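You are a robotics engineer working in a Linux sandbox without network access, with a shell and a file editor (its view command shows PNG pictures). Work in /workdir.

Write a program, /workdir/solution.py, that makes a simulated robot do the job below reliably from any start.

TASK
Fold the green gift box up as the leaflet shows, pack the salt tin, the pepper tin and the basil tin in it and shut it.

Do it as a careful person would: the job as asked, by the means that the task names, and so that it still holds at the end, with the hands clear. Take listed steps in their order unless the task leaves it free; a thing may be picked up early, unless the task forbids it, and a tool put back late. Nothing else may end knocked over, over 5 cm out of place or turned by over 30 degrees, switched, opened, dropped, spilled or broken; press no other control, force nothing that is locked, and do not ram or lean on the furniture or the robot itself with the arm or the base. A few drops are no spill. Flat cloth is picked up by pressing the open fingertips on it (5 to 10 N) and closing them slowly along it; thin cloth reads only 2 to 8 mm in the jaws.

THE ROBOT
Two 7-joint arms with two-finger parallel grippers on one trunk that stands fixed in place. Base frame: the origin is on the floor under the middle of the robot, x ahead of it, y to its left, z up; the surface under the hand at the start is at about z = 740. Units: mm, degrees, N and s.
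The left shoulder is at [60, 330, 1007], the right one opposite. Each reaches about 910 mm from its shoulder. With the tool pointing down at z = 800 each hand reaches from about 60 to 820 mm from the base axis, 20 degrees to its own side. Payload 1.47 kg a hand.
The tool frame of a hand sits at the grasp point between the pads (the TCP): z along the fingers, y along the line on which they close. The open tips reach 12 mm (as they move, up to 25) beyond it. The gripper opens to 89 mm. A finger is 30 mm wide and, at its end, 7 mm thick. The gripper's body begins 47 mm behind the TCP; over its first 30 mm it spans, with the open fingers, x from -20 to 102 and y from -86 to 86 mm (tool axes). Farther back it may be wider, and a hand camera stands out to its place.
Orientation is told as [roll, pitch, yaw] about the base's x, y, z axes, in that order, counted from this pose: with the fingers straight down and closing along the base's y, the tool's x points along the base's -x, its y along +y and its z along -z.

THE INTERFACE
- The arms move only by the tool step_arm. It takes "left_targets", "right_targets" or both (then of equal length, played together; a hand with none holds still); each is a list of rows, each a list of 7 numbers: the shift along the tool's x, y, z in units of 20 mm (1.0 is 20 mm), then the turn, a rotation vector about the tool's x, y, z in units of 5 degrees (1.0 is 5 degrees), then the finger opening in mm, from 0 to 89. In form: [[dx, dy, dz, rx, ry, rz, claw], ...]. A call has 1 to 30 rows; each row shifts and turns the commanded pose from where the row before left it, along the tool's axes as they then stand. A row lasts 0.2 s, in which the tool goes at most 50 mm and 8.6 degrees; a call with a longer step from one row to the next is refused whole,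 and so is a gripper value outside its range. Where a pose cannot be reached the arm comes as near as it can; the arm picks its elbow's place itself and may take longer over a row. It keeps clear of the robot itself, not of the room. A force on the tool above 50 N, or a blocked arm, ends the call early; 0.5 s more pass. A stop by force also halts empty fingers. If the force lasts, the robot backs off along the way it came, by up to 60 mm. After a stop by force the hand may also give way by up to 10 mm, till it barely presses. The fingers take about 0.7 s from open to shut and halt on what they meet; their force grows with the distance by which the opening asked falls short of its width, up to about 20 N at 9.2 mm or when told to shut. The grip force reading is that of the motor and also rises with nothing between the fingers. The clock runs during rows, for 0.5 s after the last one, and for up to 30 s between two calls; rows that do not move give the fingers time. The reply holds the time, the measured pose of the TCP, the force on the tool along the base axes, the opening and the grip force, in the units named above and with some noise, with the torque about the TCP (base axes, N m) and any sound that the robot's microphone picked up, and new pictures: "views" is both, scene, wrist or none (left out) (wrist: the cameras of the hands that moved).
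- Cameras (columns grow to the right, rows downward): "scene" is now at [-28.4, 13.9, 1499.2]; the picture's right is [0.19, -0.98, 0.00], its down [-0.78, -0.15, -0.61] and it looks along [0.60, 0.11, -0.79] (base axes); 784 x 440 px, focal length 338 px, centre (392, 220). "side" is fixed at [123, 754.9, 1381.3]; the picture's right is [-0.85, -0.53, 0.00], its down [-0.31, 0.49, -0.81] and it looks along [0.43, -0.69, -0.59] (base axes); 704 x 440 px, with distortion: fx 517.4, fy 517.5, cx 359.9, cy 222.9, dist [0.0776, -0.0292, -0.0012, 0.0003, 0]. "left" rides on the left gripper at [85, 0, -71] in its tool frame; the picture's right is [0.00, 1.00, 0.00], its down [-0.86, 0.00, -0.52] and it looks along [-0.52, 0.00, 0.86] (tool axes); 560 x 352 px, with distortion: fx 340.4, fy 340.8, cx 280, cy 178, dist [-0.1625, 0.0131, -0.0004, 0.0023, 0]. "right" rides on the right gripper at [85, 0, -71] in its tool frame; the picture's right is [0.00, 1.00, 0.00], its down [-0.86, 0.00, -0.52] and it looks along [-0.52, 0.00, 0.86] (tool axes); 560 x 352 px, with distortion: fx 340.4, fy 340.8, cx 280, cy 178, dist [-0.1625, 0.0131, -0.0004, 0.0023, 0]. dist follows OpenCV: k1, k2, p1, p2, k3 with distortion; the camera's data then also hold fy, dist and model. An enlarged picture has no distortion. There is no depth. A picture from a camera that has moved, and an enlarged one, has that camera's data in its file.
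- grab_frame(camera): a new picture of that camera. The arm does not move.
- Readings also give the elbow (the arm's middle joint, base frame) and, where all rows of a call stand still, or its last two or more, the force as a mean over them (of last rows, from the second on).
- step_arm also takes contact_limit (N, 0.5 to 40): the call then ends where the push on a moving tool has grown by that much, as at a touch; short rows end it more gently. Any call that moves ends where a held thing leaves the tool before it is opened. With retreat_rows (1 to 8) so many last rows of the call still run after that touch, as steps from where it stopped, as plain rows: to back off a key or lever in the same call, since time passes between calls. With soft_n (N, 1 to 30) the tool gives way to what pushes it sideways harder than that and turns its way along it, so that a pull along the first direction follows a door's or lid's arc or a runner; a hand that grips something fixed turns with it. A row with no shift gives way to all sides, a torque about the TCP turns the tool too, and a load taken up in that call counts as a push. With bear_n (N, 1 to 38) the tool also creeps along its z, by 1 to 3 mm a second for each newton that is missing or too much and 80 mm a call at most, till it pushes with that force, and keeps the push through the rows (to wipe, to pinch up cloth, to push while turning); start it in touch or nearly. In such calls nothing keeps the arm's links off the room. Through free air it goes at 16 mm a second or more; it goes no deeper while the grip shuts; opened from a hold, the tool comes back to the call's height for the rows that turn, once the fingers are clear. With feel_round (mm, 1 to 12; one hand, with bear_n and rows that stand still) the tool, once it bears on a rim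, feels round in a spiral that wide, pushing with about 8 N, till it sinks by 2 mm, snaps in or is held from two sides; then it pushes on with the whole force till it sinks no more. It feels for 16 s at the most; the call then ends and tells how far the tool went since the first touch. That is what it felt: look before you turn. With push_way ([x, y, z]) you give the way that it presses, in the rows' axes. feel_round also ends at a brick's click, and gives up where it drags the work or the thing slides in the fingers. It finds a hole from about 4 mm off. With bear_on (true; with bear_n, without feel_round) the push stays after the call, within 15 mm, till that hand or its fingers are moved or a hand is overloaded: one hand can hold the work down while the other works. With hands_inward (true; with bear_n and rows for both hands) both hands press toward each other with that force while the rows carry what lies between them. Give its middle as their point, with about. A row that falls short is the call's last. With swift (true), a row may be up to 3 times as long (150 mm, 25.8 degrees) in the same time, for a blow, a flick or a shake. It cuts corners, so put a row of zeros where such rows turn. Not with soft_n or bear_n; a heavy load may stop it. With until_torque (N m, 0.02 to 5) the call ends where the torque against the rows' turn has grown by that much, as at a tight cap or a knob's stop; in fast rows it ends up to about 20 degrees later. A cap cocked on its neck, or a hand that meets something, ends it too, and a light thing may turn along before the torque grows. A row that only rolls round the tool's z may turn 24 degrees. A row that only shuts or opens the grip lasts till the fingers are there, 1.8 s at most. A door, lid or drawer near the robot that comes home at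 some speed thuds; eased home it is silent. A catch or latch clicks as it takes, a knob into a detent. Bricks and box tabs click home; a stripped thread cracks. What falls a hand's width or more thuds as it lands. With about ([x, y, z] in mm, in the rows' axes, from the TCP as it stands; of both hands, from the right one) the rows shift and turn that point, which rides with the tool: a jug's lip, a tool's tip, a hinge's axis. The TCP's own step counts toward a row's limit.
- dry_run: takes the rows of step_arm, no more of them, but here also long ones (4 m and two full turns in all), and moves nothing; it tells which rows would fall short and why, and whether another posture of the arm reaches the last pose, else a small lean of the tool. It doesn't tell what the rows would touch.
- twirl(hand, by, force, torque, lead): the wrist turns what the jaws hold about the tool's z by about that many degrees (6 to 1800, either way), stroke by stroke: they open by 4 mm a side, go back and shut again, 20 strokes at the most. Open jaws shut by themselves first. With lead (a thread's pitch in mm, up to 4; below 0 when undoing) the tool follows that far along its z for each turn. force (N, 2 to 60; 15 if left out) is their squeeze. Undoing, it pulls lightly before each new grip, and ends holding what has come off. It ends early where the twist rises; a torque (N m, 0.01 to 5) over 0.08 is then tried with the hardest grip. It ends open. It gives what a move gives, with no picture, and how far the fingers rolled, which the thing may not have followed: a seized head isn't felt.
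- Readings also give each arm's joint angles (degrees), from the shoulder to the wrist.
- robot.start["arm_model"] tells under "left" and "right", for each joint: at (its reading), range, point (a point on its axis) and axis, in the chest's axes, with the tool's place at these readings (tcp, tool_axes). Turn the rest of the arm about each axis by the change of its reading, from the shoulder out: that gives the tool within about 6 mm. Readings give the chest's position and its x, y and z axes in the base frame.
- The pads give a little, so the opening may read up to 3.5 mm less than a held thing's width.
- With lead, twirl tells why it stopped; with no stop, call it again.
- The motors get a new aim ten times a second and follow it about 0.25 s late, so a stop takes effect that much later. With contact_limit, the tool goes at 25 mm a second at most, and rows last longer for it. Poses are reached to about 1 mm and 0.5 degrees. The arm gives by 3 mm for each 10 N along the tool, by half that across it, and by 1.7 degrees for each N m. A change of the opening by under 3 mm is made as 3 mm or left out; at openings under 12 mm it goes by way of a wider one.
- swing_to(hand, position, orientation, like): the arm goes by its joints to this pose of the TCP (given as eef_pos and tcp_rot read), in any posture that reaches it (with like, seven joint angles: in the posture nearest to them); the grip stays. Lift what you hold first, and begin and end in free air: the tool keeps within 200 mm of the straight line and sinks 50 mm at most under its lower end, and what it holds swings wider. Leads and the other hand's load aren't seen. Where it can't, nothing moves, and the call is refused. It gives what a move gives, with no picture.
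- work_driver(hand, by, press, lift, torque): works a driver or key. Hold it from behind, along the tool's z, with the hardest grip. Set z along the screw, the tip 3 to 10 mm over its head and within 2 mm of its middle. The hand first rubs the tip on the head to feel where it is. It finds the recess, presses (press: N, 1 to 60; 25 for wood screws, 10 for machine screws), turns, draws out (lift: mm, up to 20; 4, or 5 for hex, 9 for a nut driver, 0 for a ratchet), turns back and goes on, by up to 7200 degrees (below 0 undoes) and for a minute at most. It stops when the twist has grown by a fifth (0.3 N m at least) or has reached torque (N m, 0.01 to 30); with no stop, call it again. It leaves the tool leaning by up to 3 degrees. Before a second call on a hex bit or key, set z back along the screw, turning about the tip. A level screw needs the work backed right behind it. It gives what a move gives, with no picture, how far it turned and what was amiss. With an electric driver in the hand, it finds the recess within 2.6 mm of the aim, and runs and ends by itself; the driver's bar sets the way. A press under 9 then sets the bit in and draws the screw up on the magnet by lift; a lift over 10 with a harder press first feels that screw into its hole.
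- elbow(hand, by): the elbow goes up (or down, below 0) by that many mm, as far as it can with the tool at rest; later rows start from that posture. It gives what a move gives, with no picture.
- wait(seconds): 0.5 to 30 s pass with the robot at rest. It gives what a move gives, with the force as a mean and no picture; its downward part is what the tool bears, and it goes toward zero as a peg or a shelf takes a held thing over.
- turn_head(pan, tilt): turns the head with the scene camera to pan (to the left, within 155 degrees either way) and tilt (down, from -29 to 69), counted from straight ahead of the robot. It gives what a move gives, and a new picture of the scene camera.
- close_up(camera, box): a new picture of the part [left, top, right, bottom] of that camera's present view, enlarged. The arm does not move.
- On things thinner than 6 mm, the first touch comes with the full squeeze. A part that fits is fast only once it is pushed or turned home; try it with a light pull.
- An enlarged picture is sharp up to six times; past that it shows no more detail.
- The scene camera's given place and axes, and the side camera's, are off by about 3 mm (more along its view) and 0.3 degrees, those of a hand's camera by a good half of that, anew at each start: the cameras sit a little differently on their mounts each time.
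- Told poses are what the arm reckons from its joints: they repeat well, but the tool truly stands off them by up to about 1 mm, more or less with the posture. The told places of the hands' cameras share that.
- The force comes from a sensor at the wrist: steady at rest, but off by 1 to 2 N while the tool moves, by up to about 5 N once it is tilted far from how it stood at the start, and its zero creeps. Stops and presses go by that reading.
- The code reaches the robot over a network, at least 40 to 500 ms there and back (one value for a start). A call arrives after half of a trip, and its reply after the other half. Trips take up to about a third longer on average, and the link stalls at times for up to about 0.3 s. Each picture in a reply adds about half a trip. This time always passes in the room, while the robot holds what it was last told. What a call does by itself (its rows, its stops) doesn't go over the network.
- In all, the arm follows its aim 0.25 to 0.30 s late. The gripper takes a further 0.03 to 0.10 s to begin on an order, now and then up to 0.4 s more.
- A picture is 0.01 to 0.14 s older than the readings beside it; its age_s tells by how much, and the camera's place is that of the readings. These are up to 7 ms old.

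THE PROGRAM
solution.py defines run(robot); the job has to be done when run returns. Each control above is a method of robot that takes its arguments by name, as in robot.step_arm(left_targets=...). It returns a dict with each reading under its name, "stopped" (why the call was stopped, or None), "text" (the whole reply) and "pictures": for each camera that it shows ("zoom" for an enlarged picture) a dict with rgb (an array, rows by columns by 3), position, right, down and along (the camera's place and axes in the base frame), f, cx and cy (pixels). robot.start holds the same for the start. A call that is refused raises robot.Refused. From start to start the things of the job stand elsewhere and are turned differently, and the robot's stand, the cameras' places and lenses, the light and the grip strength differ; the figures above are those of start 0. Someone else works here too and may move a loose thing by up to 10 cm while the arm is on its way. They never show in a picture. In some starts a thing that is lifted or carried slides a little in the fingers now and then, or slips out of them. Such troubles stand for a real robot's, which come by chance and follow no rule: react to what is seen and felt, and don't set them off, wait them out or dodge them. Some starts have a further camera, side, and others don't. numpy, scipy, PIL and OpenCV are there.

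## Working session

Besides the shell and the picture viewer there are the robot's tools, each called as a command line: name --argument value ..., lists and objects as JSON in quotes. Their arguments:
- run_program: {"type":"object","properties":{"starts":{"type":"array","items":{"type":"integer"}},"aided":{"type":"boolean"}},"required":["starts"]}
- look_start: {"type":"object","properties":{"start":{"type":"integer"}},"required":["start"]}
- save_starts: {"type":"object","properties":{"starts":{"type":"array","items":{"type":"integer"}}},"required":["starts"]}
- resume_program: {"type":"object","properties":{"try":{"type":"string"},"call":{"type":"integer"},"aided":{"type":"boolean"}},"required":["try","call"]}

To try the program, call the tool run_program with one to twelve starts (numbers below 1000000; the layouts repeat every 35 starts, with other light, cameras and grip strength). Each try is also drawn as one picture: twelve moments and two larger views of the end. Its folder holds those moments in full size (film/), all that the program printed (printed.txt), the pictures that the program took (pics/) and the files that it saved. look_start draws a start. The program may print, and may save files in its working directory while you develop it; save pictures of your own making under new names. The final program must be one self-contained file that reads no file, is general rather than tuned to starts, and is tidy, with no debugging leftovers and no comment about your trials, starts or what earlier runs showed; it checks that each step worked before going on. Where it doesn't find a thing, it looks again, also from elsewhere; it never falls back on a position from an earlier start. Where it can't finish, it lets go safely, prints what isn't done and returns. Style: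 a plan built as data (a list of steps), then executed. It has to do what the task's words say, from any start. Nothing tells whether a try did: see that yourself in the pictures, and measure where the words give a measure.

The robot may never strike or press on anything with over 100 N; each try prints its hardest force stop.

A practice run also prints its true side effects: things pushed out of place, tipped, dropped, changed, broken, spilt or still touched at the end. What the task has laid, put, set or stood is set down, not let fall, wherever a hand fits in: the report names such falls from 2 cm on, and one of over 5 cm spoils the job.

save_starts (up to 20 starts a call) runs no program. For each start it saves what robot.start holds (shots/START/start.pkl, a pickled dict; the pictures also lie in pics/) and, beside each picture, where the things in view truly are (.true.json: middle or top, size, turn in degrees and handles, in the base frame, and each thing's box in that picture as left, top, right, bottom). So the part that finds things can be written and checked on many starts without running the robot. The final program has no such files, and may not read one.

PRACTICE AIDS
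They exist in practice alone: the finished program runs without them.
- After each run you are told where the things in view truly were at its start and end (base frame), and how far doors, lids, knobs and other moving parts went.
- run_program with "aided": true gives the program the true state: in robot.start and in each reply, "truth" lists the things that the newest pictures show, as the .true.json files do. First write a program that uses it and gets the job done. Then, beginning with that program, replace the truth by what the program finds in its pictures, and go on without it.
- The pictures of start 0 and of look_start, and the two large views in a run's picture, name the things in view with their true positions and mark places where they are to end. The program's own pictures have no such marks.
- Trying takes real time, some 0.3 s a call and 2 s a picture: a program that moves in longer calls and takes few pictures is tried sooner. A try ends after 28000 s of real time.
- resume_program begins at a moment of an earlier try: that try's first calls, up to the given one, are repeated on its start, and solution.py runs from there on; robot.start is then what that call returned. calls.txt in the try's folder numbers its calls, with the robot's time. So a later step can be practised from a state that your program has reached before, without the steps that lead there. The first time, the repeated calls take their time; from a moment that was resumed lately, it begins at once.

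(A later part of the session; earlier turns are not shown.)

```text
truly, parts that move: green gift box tuck flap turns from 90 (shut) to 0 (open) degrees: -0 at the start, -0.3 to 117.3 on the way, 88.3 at the end; green gift box lid turns from 90 (shut) to 0 (open) degrees: -0 at the start, -36.4 to 91.3 on the way, 91.3 at the end; green gift box left lid wing turns from 90 (shut) to 0 (open) degrees: 0 at the start, 0 to 150.2 on the way, 89 at the end; green gift box right lid wing turns from 90 (shut) to 0 (open) degrees: 0 at the start, -2.2 to 150.5 on the way, 89.2 at the end; green gift box back wall turns from 90 (shut) to 0 (open) degrees: -0 at the start, -0 to 134.1 on the way, 91.1 at the end; green gift box left back ear turns from 90 (shut) to 0 (open) degrees: 0 at the start, 0 to 151.6 on the way, 89.5 at the end; green gift box left front ear turns from 90 (shut) to 0 (open) degrees: -0 at the start, -46.6 to 147.3 on the way, 89.5 at the end; green gift box right back ear turns from 90 (shut) to 0 (open) degrees: 0 at the start, 0 to 153.9 on the way, 89.5 at the end
ok 545

start 141: the program ran to its end; ended at 1150 s after 561 calls; force stops 0; side effects: none; picture: runs/093_start141/film.png
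truly, at the start (base frame, mm): green gift box middle [528.0, 142.0, 741.0], turned -97.0 degrees; salt tin middle [709.0, 337.0, 749.0], turned -150.0 degrees; green gift box inside top [532.0, 142.0, 743.0], turned -97.0 degrees; pepper tin middle [610.0, -196.0, 749.0], turned -70.0 degrees; basil tin middle [698.0, -133.0, 749.0], turned 119.0 degrees; green gift box right inner wall middle [504.0, -46.0, 741.0], turned to 0.0 degrees (shut 90.0, open 0.0); green gift box right wall top middle [508.0, -12.0, 741.0], turned to 0.0 degrees (shut 90.0, open 0.0); green gift box front wall middle [443.0, 153.0, 741.0], turned to 0.0 degrees (shut 90.0, open 0.0); green gift box right outer wall middle [513.0, 23.0, 741.0], turned to -0.0 degrees (shut 90.0, open 0.0); green gift box left front ear middle [458.0, 261.0, 741.0], turned to -0.0 degrees (shut 90.0, open 0.0); green gift box right front ear middle [431.0, 45.0, 741.0], turned to -0.0 degrees (shut 90.0, open 0.0); green gift box left outer wall middle [543.0, 261.0, 741.0], turned to -0.0 degrees (shut 90.0, open 0.0); green gift box right back ear middle [598.0, 23.0, 741.0], turned to 0.0 degrees (shut 90.0, open 0.0); green gift box left wall top middle [548.0, 296.0, 741.0], turned to 0.0 degrees (shut 90.0, open 0.0); green gift box left inner wall middle [552.0, 330.0, 741.0], turned to 0.0 degrees (shut 90.0, open 0.0); green gift box back wall middle [613.0, 131.0, 741.0], turned to -0.0 degrees (shut 90.0, open 0.0)
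truly, at the end (base frame, mm): green gift box middle [480.0, 45.0, 741.0], turned -91.0 degrees; salt tin middle [487.0, 87.0, 752.0], turned 179.0 degrees; green gift box inside top [484.0, 45.0, 743.0], turned -91.0 degrees; pepper tin middle [487.0, 3.0, 752.0], turned 0.0 degrees; basil tin middle [483.0, 45.0, 752.0], turned 179.0 degrees; green gift box left wall top middle [482.0, 130.0, 804.0], turned to 93.2 degrees (shut 90.0, open 0.0); green gift box left outer wall middle [482.0, 133.0, 773.0], turned to 89.6 degrees (shut 90.0, open 0.0); green gift box left front ear middle [452.0, 130.0, 772.0], turned to 89.5 degrees (shut 90.0, open 0.0); green gift box left lid wing middle [483.0, 122.0, 779.0], turned to 89.6 degrees (shut 90.0, open 0.0); green gift box left inner wall middle [482.0, 126.0, 773.0], turned to 86.1 degrees (shut 90.0, open 0.0); green gift box left back ear middle [512.0, 129.0, 771.0], turned to 89.5 degrees (shut 90.0, open 0.0); green gift box lid middle [481.0, 45.0, 802.0], turned to 91.3 degrees (shut 90.0, open 0.0); green gift box right wall top middle [479.0, -40.0, 805.0], turned to 90.0 degrees (shut 90.0, open 0.0); green gift box front wall middle [426.0, 46.0, 773.0], turned to 89.3 degrees (shut 90.0, open 0.0); green gift box tuck flap middle [429.0, 46.0, 772.0], turned to 88.3 degrees (shut 90.0, open 0.0); green gift box right outer wall middle [479.0, -44.0, 773.0], turned to 89.6 degrees (shut 90.0, open 0.0)
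truly, parts that move: green gift box right inner wall turns from 90 (shut) to 0 (open) degrees: 0 at the start, 0 to 116.1 on the way, 89.3 at the end; green gift box right wall top turns from 90 (shut) to 0 (open) degrees: 0 at the start, 0 to 91.3 on the way, 90 at the end; green gift box front wall turns from 90 (shut) to 0 (open) degrees: 0 at the start, 0 to 147 on the way, 89.3 at the end; green gift box right outer wall turns from 90 (shut) to 0 (open) degrees: -0 at the start, -0 to 90.4 on the way, 89.6 at the end; green gift box left front ear turns from 90 (shut) to 0 (open) degrees: -0 at the start, -27.9 to 144.9 on the way, 89.5 at the end; green gift box right front ear turns from 90 (shut) to 0 (open) degrees: -0 at the start, -27.9 to 145.3 on the way, 89.5 at the end; green gift box left outer wall turns from 90 (shut) to 0 (open) degrees: -0 at the start, -0 to 90.4 on the way, 89.6 at the end; green gift box right back ear turns from 90 (shut) to 0 (open) degrees: 0 at the start, -1.1 to 153 on the way, 89.5 at the end
ok 561
```

```bash
cd /workdir; ls; ls runs | tail -20; wc -l src/*; diff -r src /tmp/src_093 && echo same
```

```text
dev
pics
runs
shots
solution.py
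src
start0
092_start110
092_start111
092_start113
092_start114
092_start115
092_start116
092_start121
092_start123
093_start106
093_start141
093_start143
093_start147
093_start152
093_start153
093_start154
093_start155
093_start157
093_start159
093_start86
093_start87
  175 src/a_geom.py
  258 src/b_sight.py
  252 src/c_arms.py
  143 src/d_job.py
  202 src/e_table.py
  302 src/f_fold.py
  217 src/g_lid.py
  119 src/h_plan.py
 1668 total
same
```

```bash
cd /workdir; cat src/a_geom.py src/c_arms.py src/d_job.py
```

```text
"""Folds the green gift box as its leaflet shows, packs the three tins in it and shuts it.

Units are mm, degrees and N. The box frame has its origin under the middle of the box's
floor: u runs to the right, v toward the lid and z up. Creased card springs back to about
0.6 of the angle it was bent to, so every flap is bent well past its place.
"""
import contextlib
import itertools
import re
from collections import namedtuple

import cv2
import numpy as np
from scipy.spatial.transform import Rotation

TABLE_Z = 740.0
CARD = 2.6
LEFT, RIGHT = "left", "right"
HANDS = (LEFT, RIGHT)
SIGN = {LEFT: -1, RIGHT: 1}
OTHER = {LEFT: RIGHT, RIGHT: LEFT}
X, Y, Z = np.eye(3)
TOOL_DOWN = np.diag([-1.0, 1.0, -1.0])


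class Trouble(Exception):
    """A move or a look did not go as planned."""


# ---------------------------------------------------------------- geometry

def vec(*values):
    return np.array(values, float)


def sin(angle):
    return np.sin(np.radians(angle))


def cos(angle):
    return np.cos(np.radians(angle))


def tan(angle):
    return np.tan(np.radians(angle))


def norm(vector):
    return float(np.linalg.norm(vector))


def apart(place, other):
    return norm(place.origin - other.origin)


def wrap(angle, period=360):
    return (angle + period / 2) % period - period / 2


def span(start, end, step):
    """Values from start to end, both included, at most step apart."""
    return np.linspace(start, end, int(np.ceil(abs(end - start) / step)) + 1)


def turn_about(axis, angle):
    return cv2.Rodrigues(np.asarray(axis, float) * np.radians(angle) / norm(axis))[0]


def from_rpy(roll, pitch, yaw):
    return Rotation.from_euler("xyz", [roll, pitch, yaw], degrees=True).as_matrix() @ TOOL_DOWN


def to_rpy(axes):
    return Rotation.from_matrix(axes @ TOOL_DOWN).as_euler("xyz", degrees=True).tolist()


def tool_axes(along, camera_side):
    """Tool axes with the fingers along a direction and the hand's camera toward another."""
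    z = along / norm(along)
    x = camera_side - z * (camera_side @ z)
    x = x / norm(x)
    return np.c_[x, np.cross(z, x), z]


def tip_reach(gap):
    """How far the fingertips stand beyond the TCP at an opening."""
    return float(np.interp(gap, [0, 10, 20, 40, 60, 75, 89], [24.6, 25.2, 25.3, 24.2, 21.3, 17.6, 12.3]))


class Place(namedtuple("Place", "x y yaw")):
    """Where a thing lies on the table. The box at yaw 0 has its front wall toward the robot."""

    @property
    def origin(self):
        return vec(self.x, self.y, TABLE_Z)

    @property
    def axes(self):
        return turn_about(Z, self.yaw - 90)

    def points(self, local):
        return self.origin + np.asarray(local, float) @ self.axes.T

    def local(self, points):
        return (np.asarray(points, float) - self.origin) @ self.axes


# ---------------------------------------------------------------- the blank and the tins

Panel = namedtuple("Panel", "parent hinge axis outline")


def blank_panels():
    """The panels of the flat blank, parents first; each turns inward about its hinge."""
    def whole(half):
        return half + [(-u, v) for u, v in half[::-1]]

    panels = {
        "floor": (None, (0, 0), (1, 0), whole([(88.3, -54), (88.3, 54)])),
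        "front": ("floor", (0, -54), (-1, 0), whole([(4, -107.5), (10, -116.5), (85, -116.5), (85, -54)])),
        "back": ("floor", (0, 54), (1, 0), whole([(85, 54), (85, 117)])),
        "lid": ("back", (0, 117), (1, 0), whole([(77, 117), (77, 222)])),
        "tuck": ("lid", (0, 222), (1, 0), whole([(72, 222), (72, 258), (66, 272), (52, 278)])),
    }
    ear = [(85, 56.5), (134.5, 56.5), (134.5, 98.5), (109, 112.5), (85, 114)]
    wing = [(77, 120), (88, 122), (100, 129), (112, 140), (130, 164), (130, 196), (77, 215)]
    for side, sign in SIGN.items():
        for name, parent, hinge, outline in (
                ("front ear", "front", 85, [(u, -v) for u, v in ear]),
                ("back ear", "back", 85, ear),
                ("outer", "floor", 88.3, [(88.3, -55), (151.3, -55), (151.3, 55), (88.3, 55)]),
                ("top", f"{side} outer", 151.3, [(151.3, -55), (158.2, -55), (158.2, 55), (151.3, 55)]),
                ("inner", f"{side} top", 158.2, [(158.2, -51), (219.5, -48), (219.5, 48), (158.2, 51)]),
                ("wing", "lid", 77, wing)):
            panels[f"{side} {name}"] = (parent, (sign * hinge, 0), (0, -sign),
                                        [(sign * u, v) for u, v in outline])
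    result = {}
    for name, (parent, hinge, axis, outline) in panels.items():
        corners = np.c_[np.array(outline, float), np.full(len(outline), CARD / 2)]
        if np.cross(corners, np.roll(corners, -1, 0))[:, 2].sum() < 0:
            corners = corners[::-1]
        result[name] = Panel(parent, vec(*hinge, CARD / 2), vec(*axis, 0), corners)
    return result


def cut_edges(name):
    """Which edges of a panel are cut, and so show the brown core, rather than creased."""
    outline = PANELS[name].outline
    middles = (outline + np.roll(outline, -1, 0)) / 2
    cut = np.ones(len(outline), bool)
    for other, panel in PANELS.items():
        if other == name or panel.parent == name:
            cut &= np.linalg.norm(np.cross(middles - panel.hinge, panel.axis), axis=1) > 0.5
    return cut


def panel_frames(place, angles):
    """The turn and shift that take each panel from the flat blank to the base frame."""
    frames = {}
    for name, panel in PANELS.items():
        turn, shift = frames.get(panel.parent, (place.axes, place.origin))
        if angles.get(name):
            fold = turn_about(panel.axis, angles[name])
            turn, shift = turn @ fold, shift + turn @ (panel.hinge - fold @ panel.hinge)
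        frames[name] = turn, shift
    return frames


PANELS = blank_panels()
CUT = {name: cut_edges(name) for name in PANELS}
BLANK_RIM = np.vstack([np.linspace(a, b, int(norm(b - a) / 12) + 2) for panel in PANELS.values()
                       for a, b in zip(panel.outline, np.roll(panel.outline, -1, 0))])
TINS = ("salt", "pepper", "basil")
TIN_SIZE = vec(40, 70, 18)
TIN_CORNERS = np.array([(u, v, z) for u in (-.5, .5) for v in (-.5, .5) for z in (0, 1)]) * TIN_SIZE


# ---------------------------------------------------------------- arms

ONE_CARD, DOUBLE_WALL, ONE_TIN = (1.2, 6), (6, 14), (35, 45)


class Pose(namedtuple("Pose", "point axes gap")):
    """A place of the TCP, the tool's axes and the finger opening."""

    def moved(self, offset):
        return self._replace(point=self.point + offset)

    def backed(self, distance):
        return self.moved(-self.axes[:, 2] * distance)

    def opened(self, gap):
        return self._replace(gap=gap)


def tip_pose(tip, axes, gap=0):
    """The pose that has the middle between the fingertips at a point."""
    return Pose(tip - axes[:, 2] * tip_reach(gap), axes, gap)


def from_shoulder(hand, point):
    return vec(point[0] - 60, point[1] + SIGN[hand] * 330, 0)


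def table_pose(hand, point, axes, gap):
    """Fingers with their lowest corner at a point's height, leant in where it is far to reach."""
    outward = from_shoulder(hand, point)
    axes = turn_about(np.cross(outward, Z), np.clip((norm(outward) - 680) / 6, 0, 14)) @ axes
    return tip_pose(point + Z * (abs(axes[2, :2]) @ (16, gap / 2 + 6.5)), axes, gap)


class Arms:
    """Moves the hands through poses given in the base frame."""

    REST_JOINTS = [-75.0, 45.0, 85.0, 130.0, -45.0, 65.0, -90.0]

    def __init__(self, robot):
        self.robot = robot
        self.reading = dict(robot.start)
        self.clicks = 0
        self.opening = dict.fromkeys(HANDS, 30)
        self.aim = {hand: self.measured(hand, min(self.gap(hand), 89)) for hand in HANDS}

    def call(self, control, **arguments):
        try:
            reply = getattr(self.robot, control)(**arguments)
        except self.robot.Refused as refusal:
            raise Trouble(f"{control} was refused: {refusal}") from None
        self.reading.update(reply)
        self.clicks += reply["text"].count("click")
        return reply

    def gap(self, hand):
        return max(float(self.reading[f"{hand}_finger_gap"]), 0.0)

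    def force(self, hand):
        return vec(*self.reading[f"{hand}_wrist_force"])

    def measured(self, hand, gap):
        """Where the hand is, less what the arm gives under its load."""
        axes = from_rpy(*self.reading[f"{hand}_tcp_rot"])
        give = axes @ (axes.T @ self.force(hand) * (0.15, 0.15, 0.3))
        return Pose(vec(*self.reading[f"{hand}_eef_pos"]) - give, axes, gap)

    def path(self, hand, poses, step=40):
        """The poses with rows of at most step mm and 8 degrees between them."""
        rows, last = [], self.aim[hand]
        for pose in poses:
            shift = pose.point - last.point
            turn = Rotation.from_matrix(last.axes.T @ pose.axes).as_rotvec()
            count = max(1, int(np.ceil(max(norm(shift) / step, np.degrees(norm(turn)) / 8))))
            rows += [Pose(last.point + shift * t, last.axes @ Rotation.from_rotvec(turn * t).as_matrix(), pose.gap)
                     for t in np.arange(1, count + 1) / count]
            last = pose
        return rows

    def targets(self, hand, poses):
        rows, last = [], self.aim[hand]
        for pose in poses:
            shift = last.axes.T @ (pose.point - last.point)
            turn = Rotation.from_matrix(last.axes.T @ pose.axes).as_rotvec(degrees=True)
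            rows.append([float(value) for value in (*shift / 20, *turn / 5, np.clip(pose.gap, 0, 89))])
            last = pose
        return rows

    def play(self, poses, step=40, loose=False, **options):
        """Moves hands together, each through its list of poses; tells whether a touch ended it.

        A call that falls a little short of a row is taken up again, a few times at most.
        """
        for _ in range(6):
            paths = {hand: self.path(hand, way, step) for hand, way in poses.items()}
            length = max(map(len, paths.values()))
            paths = {hand: path + path[-1:] * (length - len(path)) for hand, path in paths.items()}
            rows = {f"{hand}_targets": self.targets(hand, path[:30]) for hand, path in paths.items()}
            reply = self.call("step_arm", **rows, **options)
            stop = reply["stopped"] or ""
            short = re.search(r"\(row (\d+):.*short by ([\d.]+) mm and ([\d.]+)", reply["text"])
            ended = re.search(r"row (\d+)", stop) or short
            done = int(ended[1]) if ended else min(length, 30)
            for hand, path in paths.items():
                last = path[done - 1]
                self.aim[hand] = self.measured(hand, last.gap) if ended or "bear_n" in options else last
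            if "as much as was asked" in stop:
                return True
            if stop and "held thing" not in stop:
                raise Trouble(stop)
            if done == length and not stop:
                if not short or max(float(short[2]), float(short[3])) < 8:
                    return False
                break
            poses = {hand: path[done - bool(stop):] for hand, path in paths.items()}
        if not loose:
            raise Trouble("a pose is out of reach")
        return False

    def move(self, hand, *poses, **options):
        return self.play({hand: poses}, **options)

    def shift(self, hand, offset, **options):
        return self.move(hand, self.aim[hand].moved(offset), **options)

    def grip(self, hand, gap):
        self.move(hand, *[self.aim[hand].opened(gap)] * 3)

    def check_hold(self, hand, thickness):
        if not thickness[0] <= self.gap(hand) <= thickness[1]:
            raise Trouble(f"the {hand} hand has no proper hold")

    def slide_on(self, hand, pose, thickness=ONE_CARD):
        """Slides the open fingers over something as far as a pose, and shuts them on it."""
        self.opening[hand] = self.aim[hand].gap
        if self.move(hand, pose.opened(self.opening[hand]), step=20, contact_limit=6):
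            raise Trouble(f"the {hand} hand met something on its way")
        self.grip(hand, pose.gap)
        self.wait(0.5)
        self.check_hold(hand, thickness)

    def take(self, hand, pose, gap, run_in, height, thickness=ONE_CARD):
        self.approach(hand, pose.backed(run_in).opened(gap), height)
        self.slide_on(hand, pose, thickness)

    def release(self, hand, gap, run_out):
        self.grip(hand, gap)
        self.move(hand, self.aim[hand].backed(run_out), loose=True)

    def touch_down(self, hand, pose, limit, slow_from=8):
        """Lowers the hand to a little below a pose, slowly at the end; tells whether it touched."""
        return self.move(hand, *[pose.moved(Z * height) for height in span(slow_from, -7, 1.7)], contact_limit=limit)

    def hold_down(self, hand, pose, force, height):
        self.approach(hand, pose.moved(Z * 15), height)
        if not self.touch_down(hand, pose, 3):
            raise Trouble(f"the {hand} hand found nothing to hold down")
        self.press(hand, force, bear_on=True)

    def bend(self, hand, pose_at, start, top, end, dwell=8):
        """Takes a flap along its arc to top, lets the crease set, and follows it as it springs back."""
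        try:
            self.move(hand, *map(pose_at, span(start, top, 8)), step=12)
            self.wait(dwell)
        finally:
            reached = min(span(end, top, 2), key=lambda angle: norm(pose_at(angle).point - self.aim[hand].point))
            self.move(hand, *map(pose_at, span(reached, end, 10)), step=15)

    def downward(self, hand):
        return (self.aim[hand].axes.T @ -Z).tolist()

    def press(self, hand, force, gap=0, rows=2, **options):
        self.move(hand, *[self.aim[hand].opened(gap)] * rows, bear_n=force, push_way=self.downward(hand), **options)

    def wait(self, seconds):
        self.call("wait", seconds=seconds)

    def lift(self, hand, height):
        rise = TABLE_Z + height - self.aim[hand].point[2]
        if rise > 1:
            self.shift(hand, Z * rise, loose=True)

    def approach(self, hand, pose, height):
        """Goes to a pose from above, travelling at least height over the table."""
        self.lift(hand, height)
        if pose.point[2] < TABLE_Z + height:
            self.move(hand, pose.moved(Z * (TABLE_Z + height - pose.point[2])), loose=True)
        self.move(hand, pose)

    def set_elbow(self, hand, height):
        rise = TABLE_Z + height - self.reading[f"{hand}_elbow"][2]
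        if abs(rise) > 20:
            self.call("elbow", hand=hand, by=float(rise))

    def reaches(self, hand, *poses):
        reply = self.call("dry_run", **{f"{hand}_targets": self.targets(hand, poses)})
        return "fall short" not in reply["text"]

    def rest(self, *hands):
        """Takes the hands up and out of the head's view, each arm in its home posture."""
        for hand in hands:
            pose = Pose(vec(440, -SIGN[hand] * 340, TABLE_Z + 280), from_rpy(0, 0, -SIGN[hand] * 50),
                        self.aim[hand].gap)
            if norm(pose.point - self.aim[hand].point) > 1:
                self.lift(hand, 280)
                self.move(hand, pose, loose=True)
                for _ in range(3):
                    with contextlib.suppress(Trouble):
                        self.call("swing_to", hand=hand, position=pose.point.tolist(),
                                  orientation=to_rpy(pose.axes), like=self.REST_JOINTS)
                        self.aim[hand] = pose
                        break


Stance = namedtuple("Stance", "origin axes")


def rolled(place, hand, angle, pivot):
    """The box rolled about a line that runs along v, pivot mm out on a hand's side."""
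    turn = turn_about(place.axes @ Y, SIGN[hand] * angle)
    point = place.points((SIGN[hand] * pivot, 0, 0))
    return Stance(point + turn @ (place.origin - point), turn @ place.axes)


class Side:
    """The box frame as one hand uses it, mirrored so that u grows toward that hand's side."""

    def __init__(self, hand, box):
        self.origin, self.axes = box.origin, box.axes * (SIGN[hand], 1, 1)

    def way(self, u, v, z):
        return self.axes @ vec(u, v, z)

    def tool(self, along, camera_side):
        return tool_axes(self.axes @ along, self.axes @ camera_side)

    def lean(self, turn=0, out=0, back=0):
        """Fingers down with the camera toward the robot, turned inward, then leant out and back."""
        along = -vec(tan(out), tan(back), 1)
        axis = np.cross(-Z, along) / norm(along)
        tilt = turn_about(axis, np.degrees(np.arcsin(norm(axis)))) if norm(axis) > 1e-6 else np.eye(3)
        return self.tool(along, tilt @ vec(-sin(turn), -cos(turn), 0))

    def pose(self, tip, axes, gap=0, facing=None):
        """The fingertips' middle at tip, or their corner that stands out toward facing."""
        point = self.origin + self.axes @ np.asarray(tip, float)
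        if facing is not None:
            corner = np.clip(8 * axes.T @ self.way(*facing), -1, 1)
            point = point - axes @ (corner * (15.5, gap / 2 + 6, 0))
        return tip_pose(point, axes, gap)


# ---------------------------------------------------------------- what is known of the job

def angle_limits(name):
    return {"lid": (-45, 100), "tuck": (-10, 90)}.get(name, (-10, 115))


class Job:
    """The arms, and the state of the table, the box and the tins as last seen."""

    def __init__(self, robot):
        self.arms = Arms(robot)
        self.head = None
        self.head_error = np.zeros(3), np.eye(3)
        self.calibrated = False
        self.drawings = []
        self.table = self.place = None
        self.angles = dict.fromkeys(PANELS, 0.0)
        self.loose = set()
        self.overbend = {}
        self.latched = set()
        self.tins = {}
        self.packed = {}

    def side(self, hand):
        return Side(hand, self.place)

    def other_tins(self, tin):
        """The places of the tins on the table, this one aside."""
        return [place for name, place in self.tins.items() if name != tin and name not in self.packed]

    def head_view(self, points):
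        """An enlarged picture from the head that takes in the points."""
        pixels = self.head.project(np.asarray(points, float))
        low, high = np.maximum(pixels.min(0), 0), np.minimum(pixels.max(0), self.head.size)
        reply = self.arms.call("close_up", camera="scene", box=[int(edge) for edge in (*low, *high)])
        return View(reply["pictures"]["zoom"], *self.head_error)

    def hand_view(self, hand):
        self.arms.wait(0.5)
        return View(self.arms.call("grab_frame", camera=hand)["pictures"][hand])

    def table_view(self):
        front, left, right = self.table
        return self.head_view([(x, y, TABLE_Z) for x in (front - 70, front + 560) for y in (left + 30, right - 30)])

    def box_view(self, place):
        frames = panel_frames(place, self.angles)
        corners = np.vstack([PANELS[name].outline @ turn.T + shift for name, (turn, shift) in frames.items()])
        return self.head_view(np.vstack([corners + (50, 50, 40), corners - (50, 50, 0)]))

    def other_views(self):
        """Pictures of the table from the hands' cameras, for what the head does not see."""
        for x, y, hand in itertools.product((330, 560), (60, 300), HANDS):
            self.arms.move(hand, Pose(vec(x, -SIGN[hand] * y, TABLE_Z + 300), from_rpy(0, 0, -SIGN[hand] * 10), 89))
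            view = self.hand_view(hand)
            self.arms.rest(hand)
            yield view

    def sightings(self):
        """Views of the box, each with a rough place: where it was, then wherever it turns up."""
        if self.place:
            yield self.box_view(self.place), self.place
        for _ in range(2):
            place = search_box(self.table_view(), self.table, self.angles)
            yield self.box_view(place), place
        for view in self.other_views():
            yield view, search_box(view, self.table, self.angles)

    def look(self, moved=()):
        """Measures the box's place and the creases just moved; other loose ones may have crept."""
        self.loose |= set(moved)
        free = {name: angle_limits(name) if name in moved else (angle - 12, angle + 12)
                for name, angle in self.angles.items() if name in self.loose}
        for view, rough in self.sightings():
            match = BoxMatch(view, self.drawings)
            place, angles = fit_box(match, rough, self.angles, free)
            if match.agreement(place, angles) > 0.6 and apart(place, rough) < 40:
                self.place, self.angles = place, angles
                return
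        raise Trouble("the box is not seen as expected")

    def find_tins(self, tins):
        """Finds tins on the table; those that are hidden are sought with the hands' cameras."""
        view = self.table_view()
        for tin in tins:
            place = spot_tin(view, tin, *self.table.area)
            if place:
                around = place.points(TIN_CORNERS * (4, 2.3, 1))
                place = fit_tin(self.head_view(around), tin, place)
            self.tins[tin] = place or self.seek_tin(tin)

    def seek_tin(self, tin):
        for view in self.other_views():
            place = spot_tin(view, tin, *self.table.area)
            place = place and fit_tin(view, tin, place)
            if place:
                return place
        raise Trouble(f"the {tin} tin is nowhere on the table")

    def top_angle(self, name, first, goal):
        """How far to bend a crease: a set angle at first, then more by what it fell short."""
        if name in self.overbend and self.angles[name] > 0.7 * goal:
            first = self.overbend[name] + (goal - self.angles[name]) / 0.6
        self.overbend[name] = min(first, 168)
        return self.overbend[name]


def survey(job):
    arms = job.arms
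    arms.rest(*HANDS)
    job.head = View(arms.call("turn_head", pan=0, tilt=54)["pictures"]["scene"])
    job.table = find_table(job.head_view([(x, y, TABLE_Z) for x in (210, 840) for y in (-550, 550)]))
    job.look()
    job.find_tins(TINS)


def calibrate(job):
    """Takes the head camera's mounting error out.

    Each hand's camera sees the flat blank from two opposite sides, which cancels its own
    error; the head camera is then shifted and turned till it agrees with their mean.
    """
    arms, seen = job.arms, []
    for hand in HANDS:
        for yaws in ((0,), (90, 180)):
            for yaw in yaws:
                axes = from_rpy(0, 0, -SIGN[hand] * yaw)
                arms.move(hand, Pose(job.place.points((0, 25, 225)) + axes[:, 0] * 70, axes, 0), loose=True)
            seen.append(fit_box(BoxMatch(job.hand_view(hand)), job.place, job.angles, {})[0])
        arms.rest(hand)
    job.look()
    true = Place(*np.mean(seen, 0))
    if np.ptp(seen, axis=0).max() > 16 or apart(true, job.place) > 22:
        raise Trouble("the cameras disagree about the blank")
    turn = turn_about(Z, true.yaw - job.place.yaw)
    shift = true.origin + turn @ (job.head.position - job.place.origin) - job.head.position
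    error = true.origin - job.place.origin
    job.table = Table(*(job.table + error[[0, 1, 1]]))
    job.head_error, job.place, job.calibrated = (shift, turn), true, True
    behind = [(job.table.front + x, y, TABLE_Z) for x in (450, 900) for y in (-450, 450)]
    job.drawings = find_drawings(job.head_view(behind), job.table)
```

```bash
cd /workdir; cat src/e_table.py src/h_plan.py; cat dev/st.sh; cat runs/093_start87/printed.txt | head -40
```

```text
# ---------------------------------------------------------------- moving tins

TIN_OPENING = 60
BESIDE_BOX = 260


def nearer_hand(place):
    return LEFT if place.y > 0 else RIGHT


def tin_grip(hand, place, pitch=0):
    """The grip across a tin on the table, the hand pitched toward its camera's side."""
    yaw = wrap(place.yaw + SIGN[hand] * 60, 180) - SIGN[hand] * 60
    return table_pose(hand, place.points(Z * 2.5), from_rpy(0, -pitch, yaw), 40).opened(28)


def cramped(job, tin):
    """Whether another tin leaves the fingers no room beside a tin, or the folded box the hand's camera."""
    place = job.tins[tin]
    u, v, _ = job.place.local(place.origin)
    return (any(apart(place, other) < 70 for other in job.other_tins(tin))
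            or bool(job.latched) and abs(u) < BESIDE_BOX - 15 and -175 < v < 290)


def lower_onto(arms, hand, pose):
    """Brings the fingertips down, along the fingers and slowly, till they touch at or before a pose."""
    above = pose.moved(Z * 8)
    arms.approach(hand, above.backed(120), 200)
    arms.move(hand, above.backed(65), step=20)
    if not (arms.move(hand, above, step=3, contact_limit=2.5) or arms.touch_down(hand, pose, 2.5)):
        raise Trouble(f"the {hand} hand found nothing under it")


def drag_tin(arms, hand, pose, offset):
    """Sets the shut fingertips on a tin's top at a pose, and draws the tin along."""
    lower_onto(arms, hand, pose)
    arms.press(hand, 5)
    arms.move(hand, arms.aim[hand].moved(offset), step=5, bear_n=5, push_way=arms.downward(hand))
    arms.shift(hand, Z * 20, step=10)
    arms.move(hand, arms.aim[hand].backed(90))


def pick_tin(job, hand, tin, pitch=0):
    """Finds a tin anew with the hand's camera from close above it, and lifts it."""
    arms = job.arms
    for _ in range(3):
        expected = job.tins[tin]
        arms.approach(hand, tin_grip(hand, expected, pitch).backed(100).opened(TIN_OPENING), 200)
        view = job.hand_view(hand)
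        place = spot_tin(view, tin, expected, (130, 130))
        place = place and fit_tin(view, tin, place)
        job.tins[tin] = place or expected
        if not place or cramped(job, tin):
            raise Trouble(f"the {tin} tin is not where it was")
        if apart(place, expected) < 20:
            break
    arms.take(hand, tin_grip(hand, place, pitch), TIN_OPENING, 30, 0, ONE_TIN)
    arms.shift(hand, Z * 35, step=15)
    arms.check_hold(hand, ONE_TIN)


def set_down(arms, hand, pose, gap):
    """Lowers a held tin till it touches, and lets go of it."""
    arms.check_hold(hand, ONE_TIN)
    arms.move(hand, pose.moved(Z * 20).opened(arms.aim[hand].gap), step=20)
    arms.check_hold(hand, ONE_TIN)
    arms.touch_down(hand, arms.aim[hand].moved(-Z * 20), 3.5)
    arms.grip(hand, gap)
    arms.shift(hand, Z * 25, step=12)


def clearance(tin, points):
    outside = np.maximum(abs(tin.local(points)[:, :2]) - TIN_SIZE[:2] / 2, 0)
    return np.linalg.norm(outside, axis=1).min()


def free_spot(job, hand, tin, busy):
    """The nearest spot in easy reach that is clear of the busy points and of the other tins."""
    front, left, right = job.table
    others = job.other_tins(tin)
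    spots = [Place(x, y, 0) for x in span(front + 55, front + 410, 15) for y in span(right + 40, left - 40, 10)]
    for margin in (28, 14):
        for spot in sorted(spots, key=lambda spot: apart(spot, job.tins[tin])):
            if (nearer_hand(spot) == hand and 305 < norm(from_shoulder(hand, spot)) < 690
                    and all(apart(spot, other) > 95 for other in others) and clearance(spot, busy) > margin):
                return spot
    raise Trouble(f"there is no room for the {tin} tin")


def park_tin(job, tin, busy):
    """Takes a tin to a free spot; one that cannot be gripped where it lies is dragged there."""
    arms, place = job.arms, job.tins[tin]
    hand = nearer_hand(place)
    goal = free_spot(job, hand, tin, busy)
    if cramped(job, tin):
        side = Side(hand, place._replace(yaw=0))
        top = table_pose(hand, place.points(Z * TIN_SIZE[2]), side.lean(0, 22), 0)
        drag_tin(arms, hand, top, goal.origin - place.origin)
        goal = goal._replace(yaw=place.yaw)
    else:
        pick_tin(job, hand, tin)
        arms.move(hand, tin_grip(hand, goal).moved(Z * 35), step=25)
        set_down(arms, hand, tin_grip(hand, goal), TIN_OPENING)
    job.tins[tin] = goal
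    arms.lift(hand, 120)


# ---------------------------------------------------------------- moving the flat blank

NOTCH = vec(134.5, 55, 0)


def turning_place(table, yaw):
    rim = Place(0, 0, yaw).points(BLANK_RIM)
    return Place(min(570, table.front + 200, table.front + 440 - rim[:, 0].max()), table.work.y - 60 * sin(yaw), yaw)


def cage_poses(hand, places, diagonal, slack):
    """Shut fingers in a notch between an ear and a side wall, going and turning with the blank."""
    toward = vec(1, diagonal, 0)
    toward *= -SIGN[hand] * np.sign(places[0].axes[1] @ (toward * NOTCH))
    turn = -SIGN[hand] * (places[-1].yaw - places[0].yaw)
    yaw = -SIGN[hand] * np.clip(65, -10 - min(turn, 0), 135 - max(turn, 0))
    axes = places[0].axes.T @ from_rpy(0, 0, yaw)
    spot = toward * (NOTCH + abs(axes[:, :2]) @ (16, 6.3) + slack)
    return [table_pose(hand, place.points(spot), place.axes @ axes, 0) for place in places]


def next_leg(table, start, goal):
    """The diagonal to cage the blank by, and the places to which that hold takes it."""
    legs = []
    for diagonal in (1, -1):
        slant = wrap(start.yaw + 24 * diagonal, 180)
        turn = np.clip(slant + wrap(-start.yaw), -70, 70) - slant
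        left_over = abs(wrap(start.yaw + turn))
        way = [turning_place(table, yaw) for yaw in wrap(start.yaw) + span(0, turn, 10) if abs(yaw) > 25]
        way = np.array([start._replace(yaw=wrap(start.yaw)), *way, *([goal] if left_over < 1 else [])])
        places = [Place(*way[0])]
        for a, b in zip(way, way[1:]):
            count = int(max(norm(b[:2] - a[:2]) / 12, abs(b[2] - a[2]) / 3)) + 2
            places += [Place(*values) for values in np.linspace(a, b, count)[1:]]
        cost = left_over + 5 * max(0, abs(slant) - 70) + abs(slant) / 100
        for hand in HANDS:
            spot = cage_poses(hand, [start], diagonal, 14)[0].point
            cost += 2 * max(0, table.front - spot[0]) + max(0, norm(from_shoulder(hand, spot)) - 720)
        legs.append((cost, diagonal, places))
    return min(legs)[1:]


def busy_points(job):
    """Points of the table that the blank will sweep or the hands will need while folding."""
    table, place = job.table, job.place
    points = [table.work.points([(u, v, 0) for u in span(-232, 232, 25) for v in span(-230, 55, 25)]),
              table.flat.points(BLANK_RIM)]
    for _ in range(3):
        diagonal, places = next_leg(table, place, table.flat)
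        for step in places[::2]:
            points += [step.points(BLANK_RIM), step.points([(153 * u, 73 * u * diagonal, 0) for u in (-1, 1)])]
        place = places[-1]
    return np.vstack(points)


def tins_in_the_way(job):
    busy = busy_points(job)
    return [tin for tin in TINS if clearance(job.tins[tin], busy) < 6]


def make_room(job):
    busy = busy_points(job)
    for tin in tins_in_the_way(job):
        park_tin(job, tin, busy)


def room_made(job):
    job.look()
    job.find_tins(TINS)
    return not tins_in_the_way(job)


def shift_blank(job, goal):
    """Cages the blank between two fingertips and slides it a leg of the way to its goal."""
    arms, slack = job.arms, 8 if job.calibrated else 14
    diagonal, places = next_leg(job.table, job.place, getattr(job.table, goal))
    ways = {hand: [cage_poses(hand, places, diagonal, (u, slack, 0))[0] for u in (slack, 2)]
            + cage_poses(hand, places, diagonal, 2) for hand in HANDS}
    arms.play({hand: [way[0].moved(Z * 90), way[0].moved(Z * 30)] for hand, way in ways.items()}, loose=True)
    for hand, way in ways.items():
        if arms.touch_down(hand, way[0], 2):
            height = arms.aim[hand].point[2] - way[0].point[2]
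            if height > 8:
                raise Trouble(f"the {hand} hand met something beside the blank")
            ways[hand] = [pose.moved(Z * (height - 0.8)) for pose in way]
    arms.play(ways, loose=True, contact_limit=20)
    arms.play({hand: [arms.aim[hand].moved(Z * 80)] for hand in HANDS}, loose=True)
    job.place = places[-1]


def blank_placed(job, goal):
    job.look()
    return apart(job.place, getattr(job.table, goal)) < (10 if job.calibrated else 25) and abs(wrap(job.place.yaw)) < 4


# ---------------------------------------------------------------- the plan

Step = namedtuple("Step", "name action check arguments before_retry", defaults=[(), ()])
TRIES = 5


def stands(ranges):
    """A check that looks whether each named crease stands within its (low, high) angles."""
    def check(job, *_):
        job.look(ranges)
        return all(low <= job.angles[name] <= high for name, (low, high) in ranges.items())
    return check


def ears_stand(job, hand):
    return stands({f"{hand} {wall} ear": EAR_RANGE for wall in ("front", "back")})(job)


def side_creased(job, hand):
    job.look([f"{hand} {part}" for part in ("outer", "top", "inner")])
    return job.angles[f"{hand} outer"] > 35


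def side_latched(job, hand):
    if hand in job.latched:
        job.look(["lid"])
    else:
        side_creased(job, hand)
    return hand in job.latched


def packing(tin, slot):
    return Step(f"pack the {tin} tin", pack_tin, tin_packed, (tin, slot))


def sliding(tin, slot, slant=29):
    return Step(f"slide the {tin} tin to {slot} mm from the middle", slide_tin, tin_slid, (tin, slot, slant))


GATHER = [sliding("basil", 0), sliding("pepper", 41), sliding("salt", -41)]
REOPEN = Step("open the lid again", open_lid, stands({"lid": (-45, 0)}), (RIGHT,))
PLAN = [
    Step("find the blank and the tins", survey, lambda job: len(job.tins) == len(TINS)),
    Step("move tins out of the way", make_room, room_made),
    Step("turn the blank square", shift_blank, blank_placed, ("flat",)),
    Step("check the head camera against the hands'", calibrate, lambda job: job.calibrated),
    Step("pull the blank to the edge", shift_blank, blank_placed, ("edge",)),
    Step("fold the front wall up", fold_front, stands({"front": (76, 105)})),
    Step("fold the back wall up", fold_back, stands({"back": (72, 100), "lid": (-45, 45)})),
    Step("fold the left ears in", fold_ears, ears_stand, (LEFT,)),
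    Step("fold the right ears in", fold_ears, ears_stand, (RIGHT,)),
    Step("fold the right side up", crease_side, side_creased, (RIGHT,)),
    Step("fold the left side up and latch it", latch_first_side, side_latched, (LEFT,)),
    Step("open the lid wide", bend_lid_back, stands({"lid": (-30, -8)}), (RIGHT,)),
    Step("latch the right side", latch_second_side, side_latched, (RIGHT,)),
    Step("fold the lid's right wing", fold_wing, stands({"right wing": (85, 110)}), (RIGHT,)),
    Step("fold the lid's left wing", fold_wing, stands({"left wing": (85, 110)}), (LEFT,)),
    Step("fold the tuck flap", fold_tuck, stands({"tuck": (50, 90), "lid": (-45, 0)}), (RIGHT,)),
    packing("salt", -25),
    sliding("salt", -55, slant=8),
    packing("pepper", 25),
    sliding("pepper", 55, slant=8),
    packing("basil", 0),
    *GATHER,
    Step("shut the lid", shut_lid, stands({"lid": (86, 100), "tuck": (-10, 90)}), (LEFT,), (REOPEN, *GATHER)),
]


def let_go(arms):
    """Sets down or lets go of whatever is held, and draws the hands back along their fingers."""
    for hand in HANDS:
        arms.aim[hand] = aim = arms.measured(hand, arms.aim[hand].gap)
        holding = arms.gap(hand) > aim.gap + ONE_CARD[0]
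        if holding and arms.gap(hand) > ONE_TIN[0]:
            arms.shift(hand, Z * (TABLE_Z + 20 - aim.point[2]), contact_limit=3, loose=True)
        if holding:
            arms.grip(hand, arms.opening[hand])
    for hand in HANDS:
        if arms.aim[hand].point[2] < TABLE_Z + 260:
            arms.move(hand, arms.aim[hand].backed(85), step=15, loose=True)


def worked(job, step):
    """Takes the hands clear and checks a step; None where that cannot be seen."""
    for _ in range(2):
        try:
            job.arms.rest(*HANDS)
            return step.check(job, *step.arguments)
        except Trouble as trouble:
            print(f"Could not check '{step.name}': {trouble}")
    return None


def carry_out(job, step):
    """Does a step, and again from what is then seen, till its check holds."""
    for attempt in range(TRIES):
        if attempt and not all(carry_out(job, repair) for repair in step.before_retry):
            break
        try:
            step.action(job, *step.arguments)
        except Trouble as trouble:
            print(f"Trouble in '{step.name}': {trouble}")
            with contextlib.suppress(Trouble):
                let_go(job.arms)
        outcome = worked(job, step)
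        if outcome is None or outcome:
            return bool(outcome)
    return False


def run(robot):
    job = Job(robot)
    for number, step in enumerate(PLAN):
        if not carry_out(job, step):
            print("Not done: " + "; ".join(left.name for left in PLAN[number:]))
            return
    print("The box is folded, packed and shut.")
#!/bin/bash
# st.sh RUN STEP [from,to lines] [width] [keepq]
d=$(ls -d /workdir/runs/$1 | head -1); echo "== $(basename $d)"
awk -v s=$2 '/^STEP /{f=($2==s)} f' $d/trace.txt | { if [ -z "$5" ]; then sed -E 's/ q=\[[^]]*\]//g'; else cat; fi; } | sed -E 's/ t=[0-9.]*//; s/stopped in row ([0-9]+) \([a-z]* hand\): /STOP\1 /; s/, /,/g' | sed -n "${3:-1,40}p" | cut -c1-${4:-170}
Trouble in 'pull the blank to the edge': stopped in row 4 (left hand): the force on the tool passed its limit at 50 N (the readings are from after the stop); the commanded pose is now the measured one
ok 596
```

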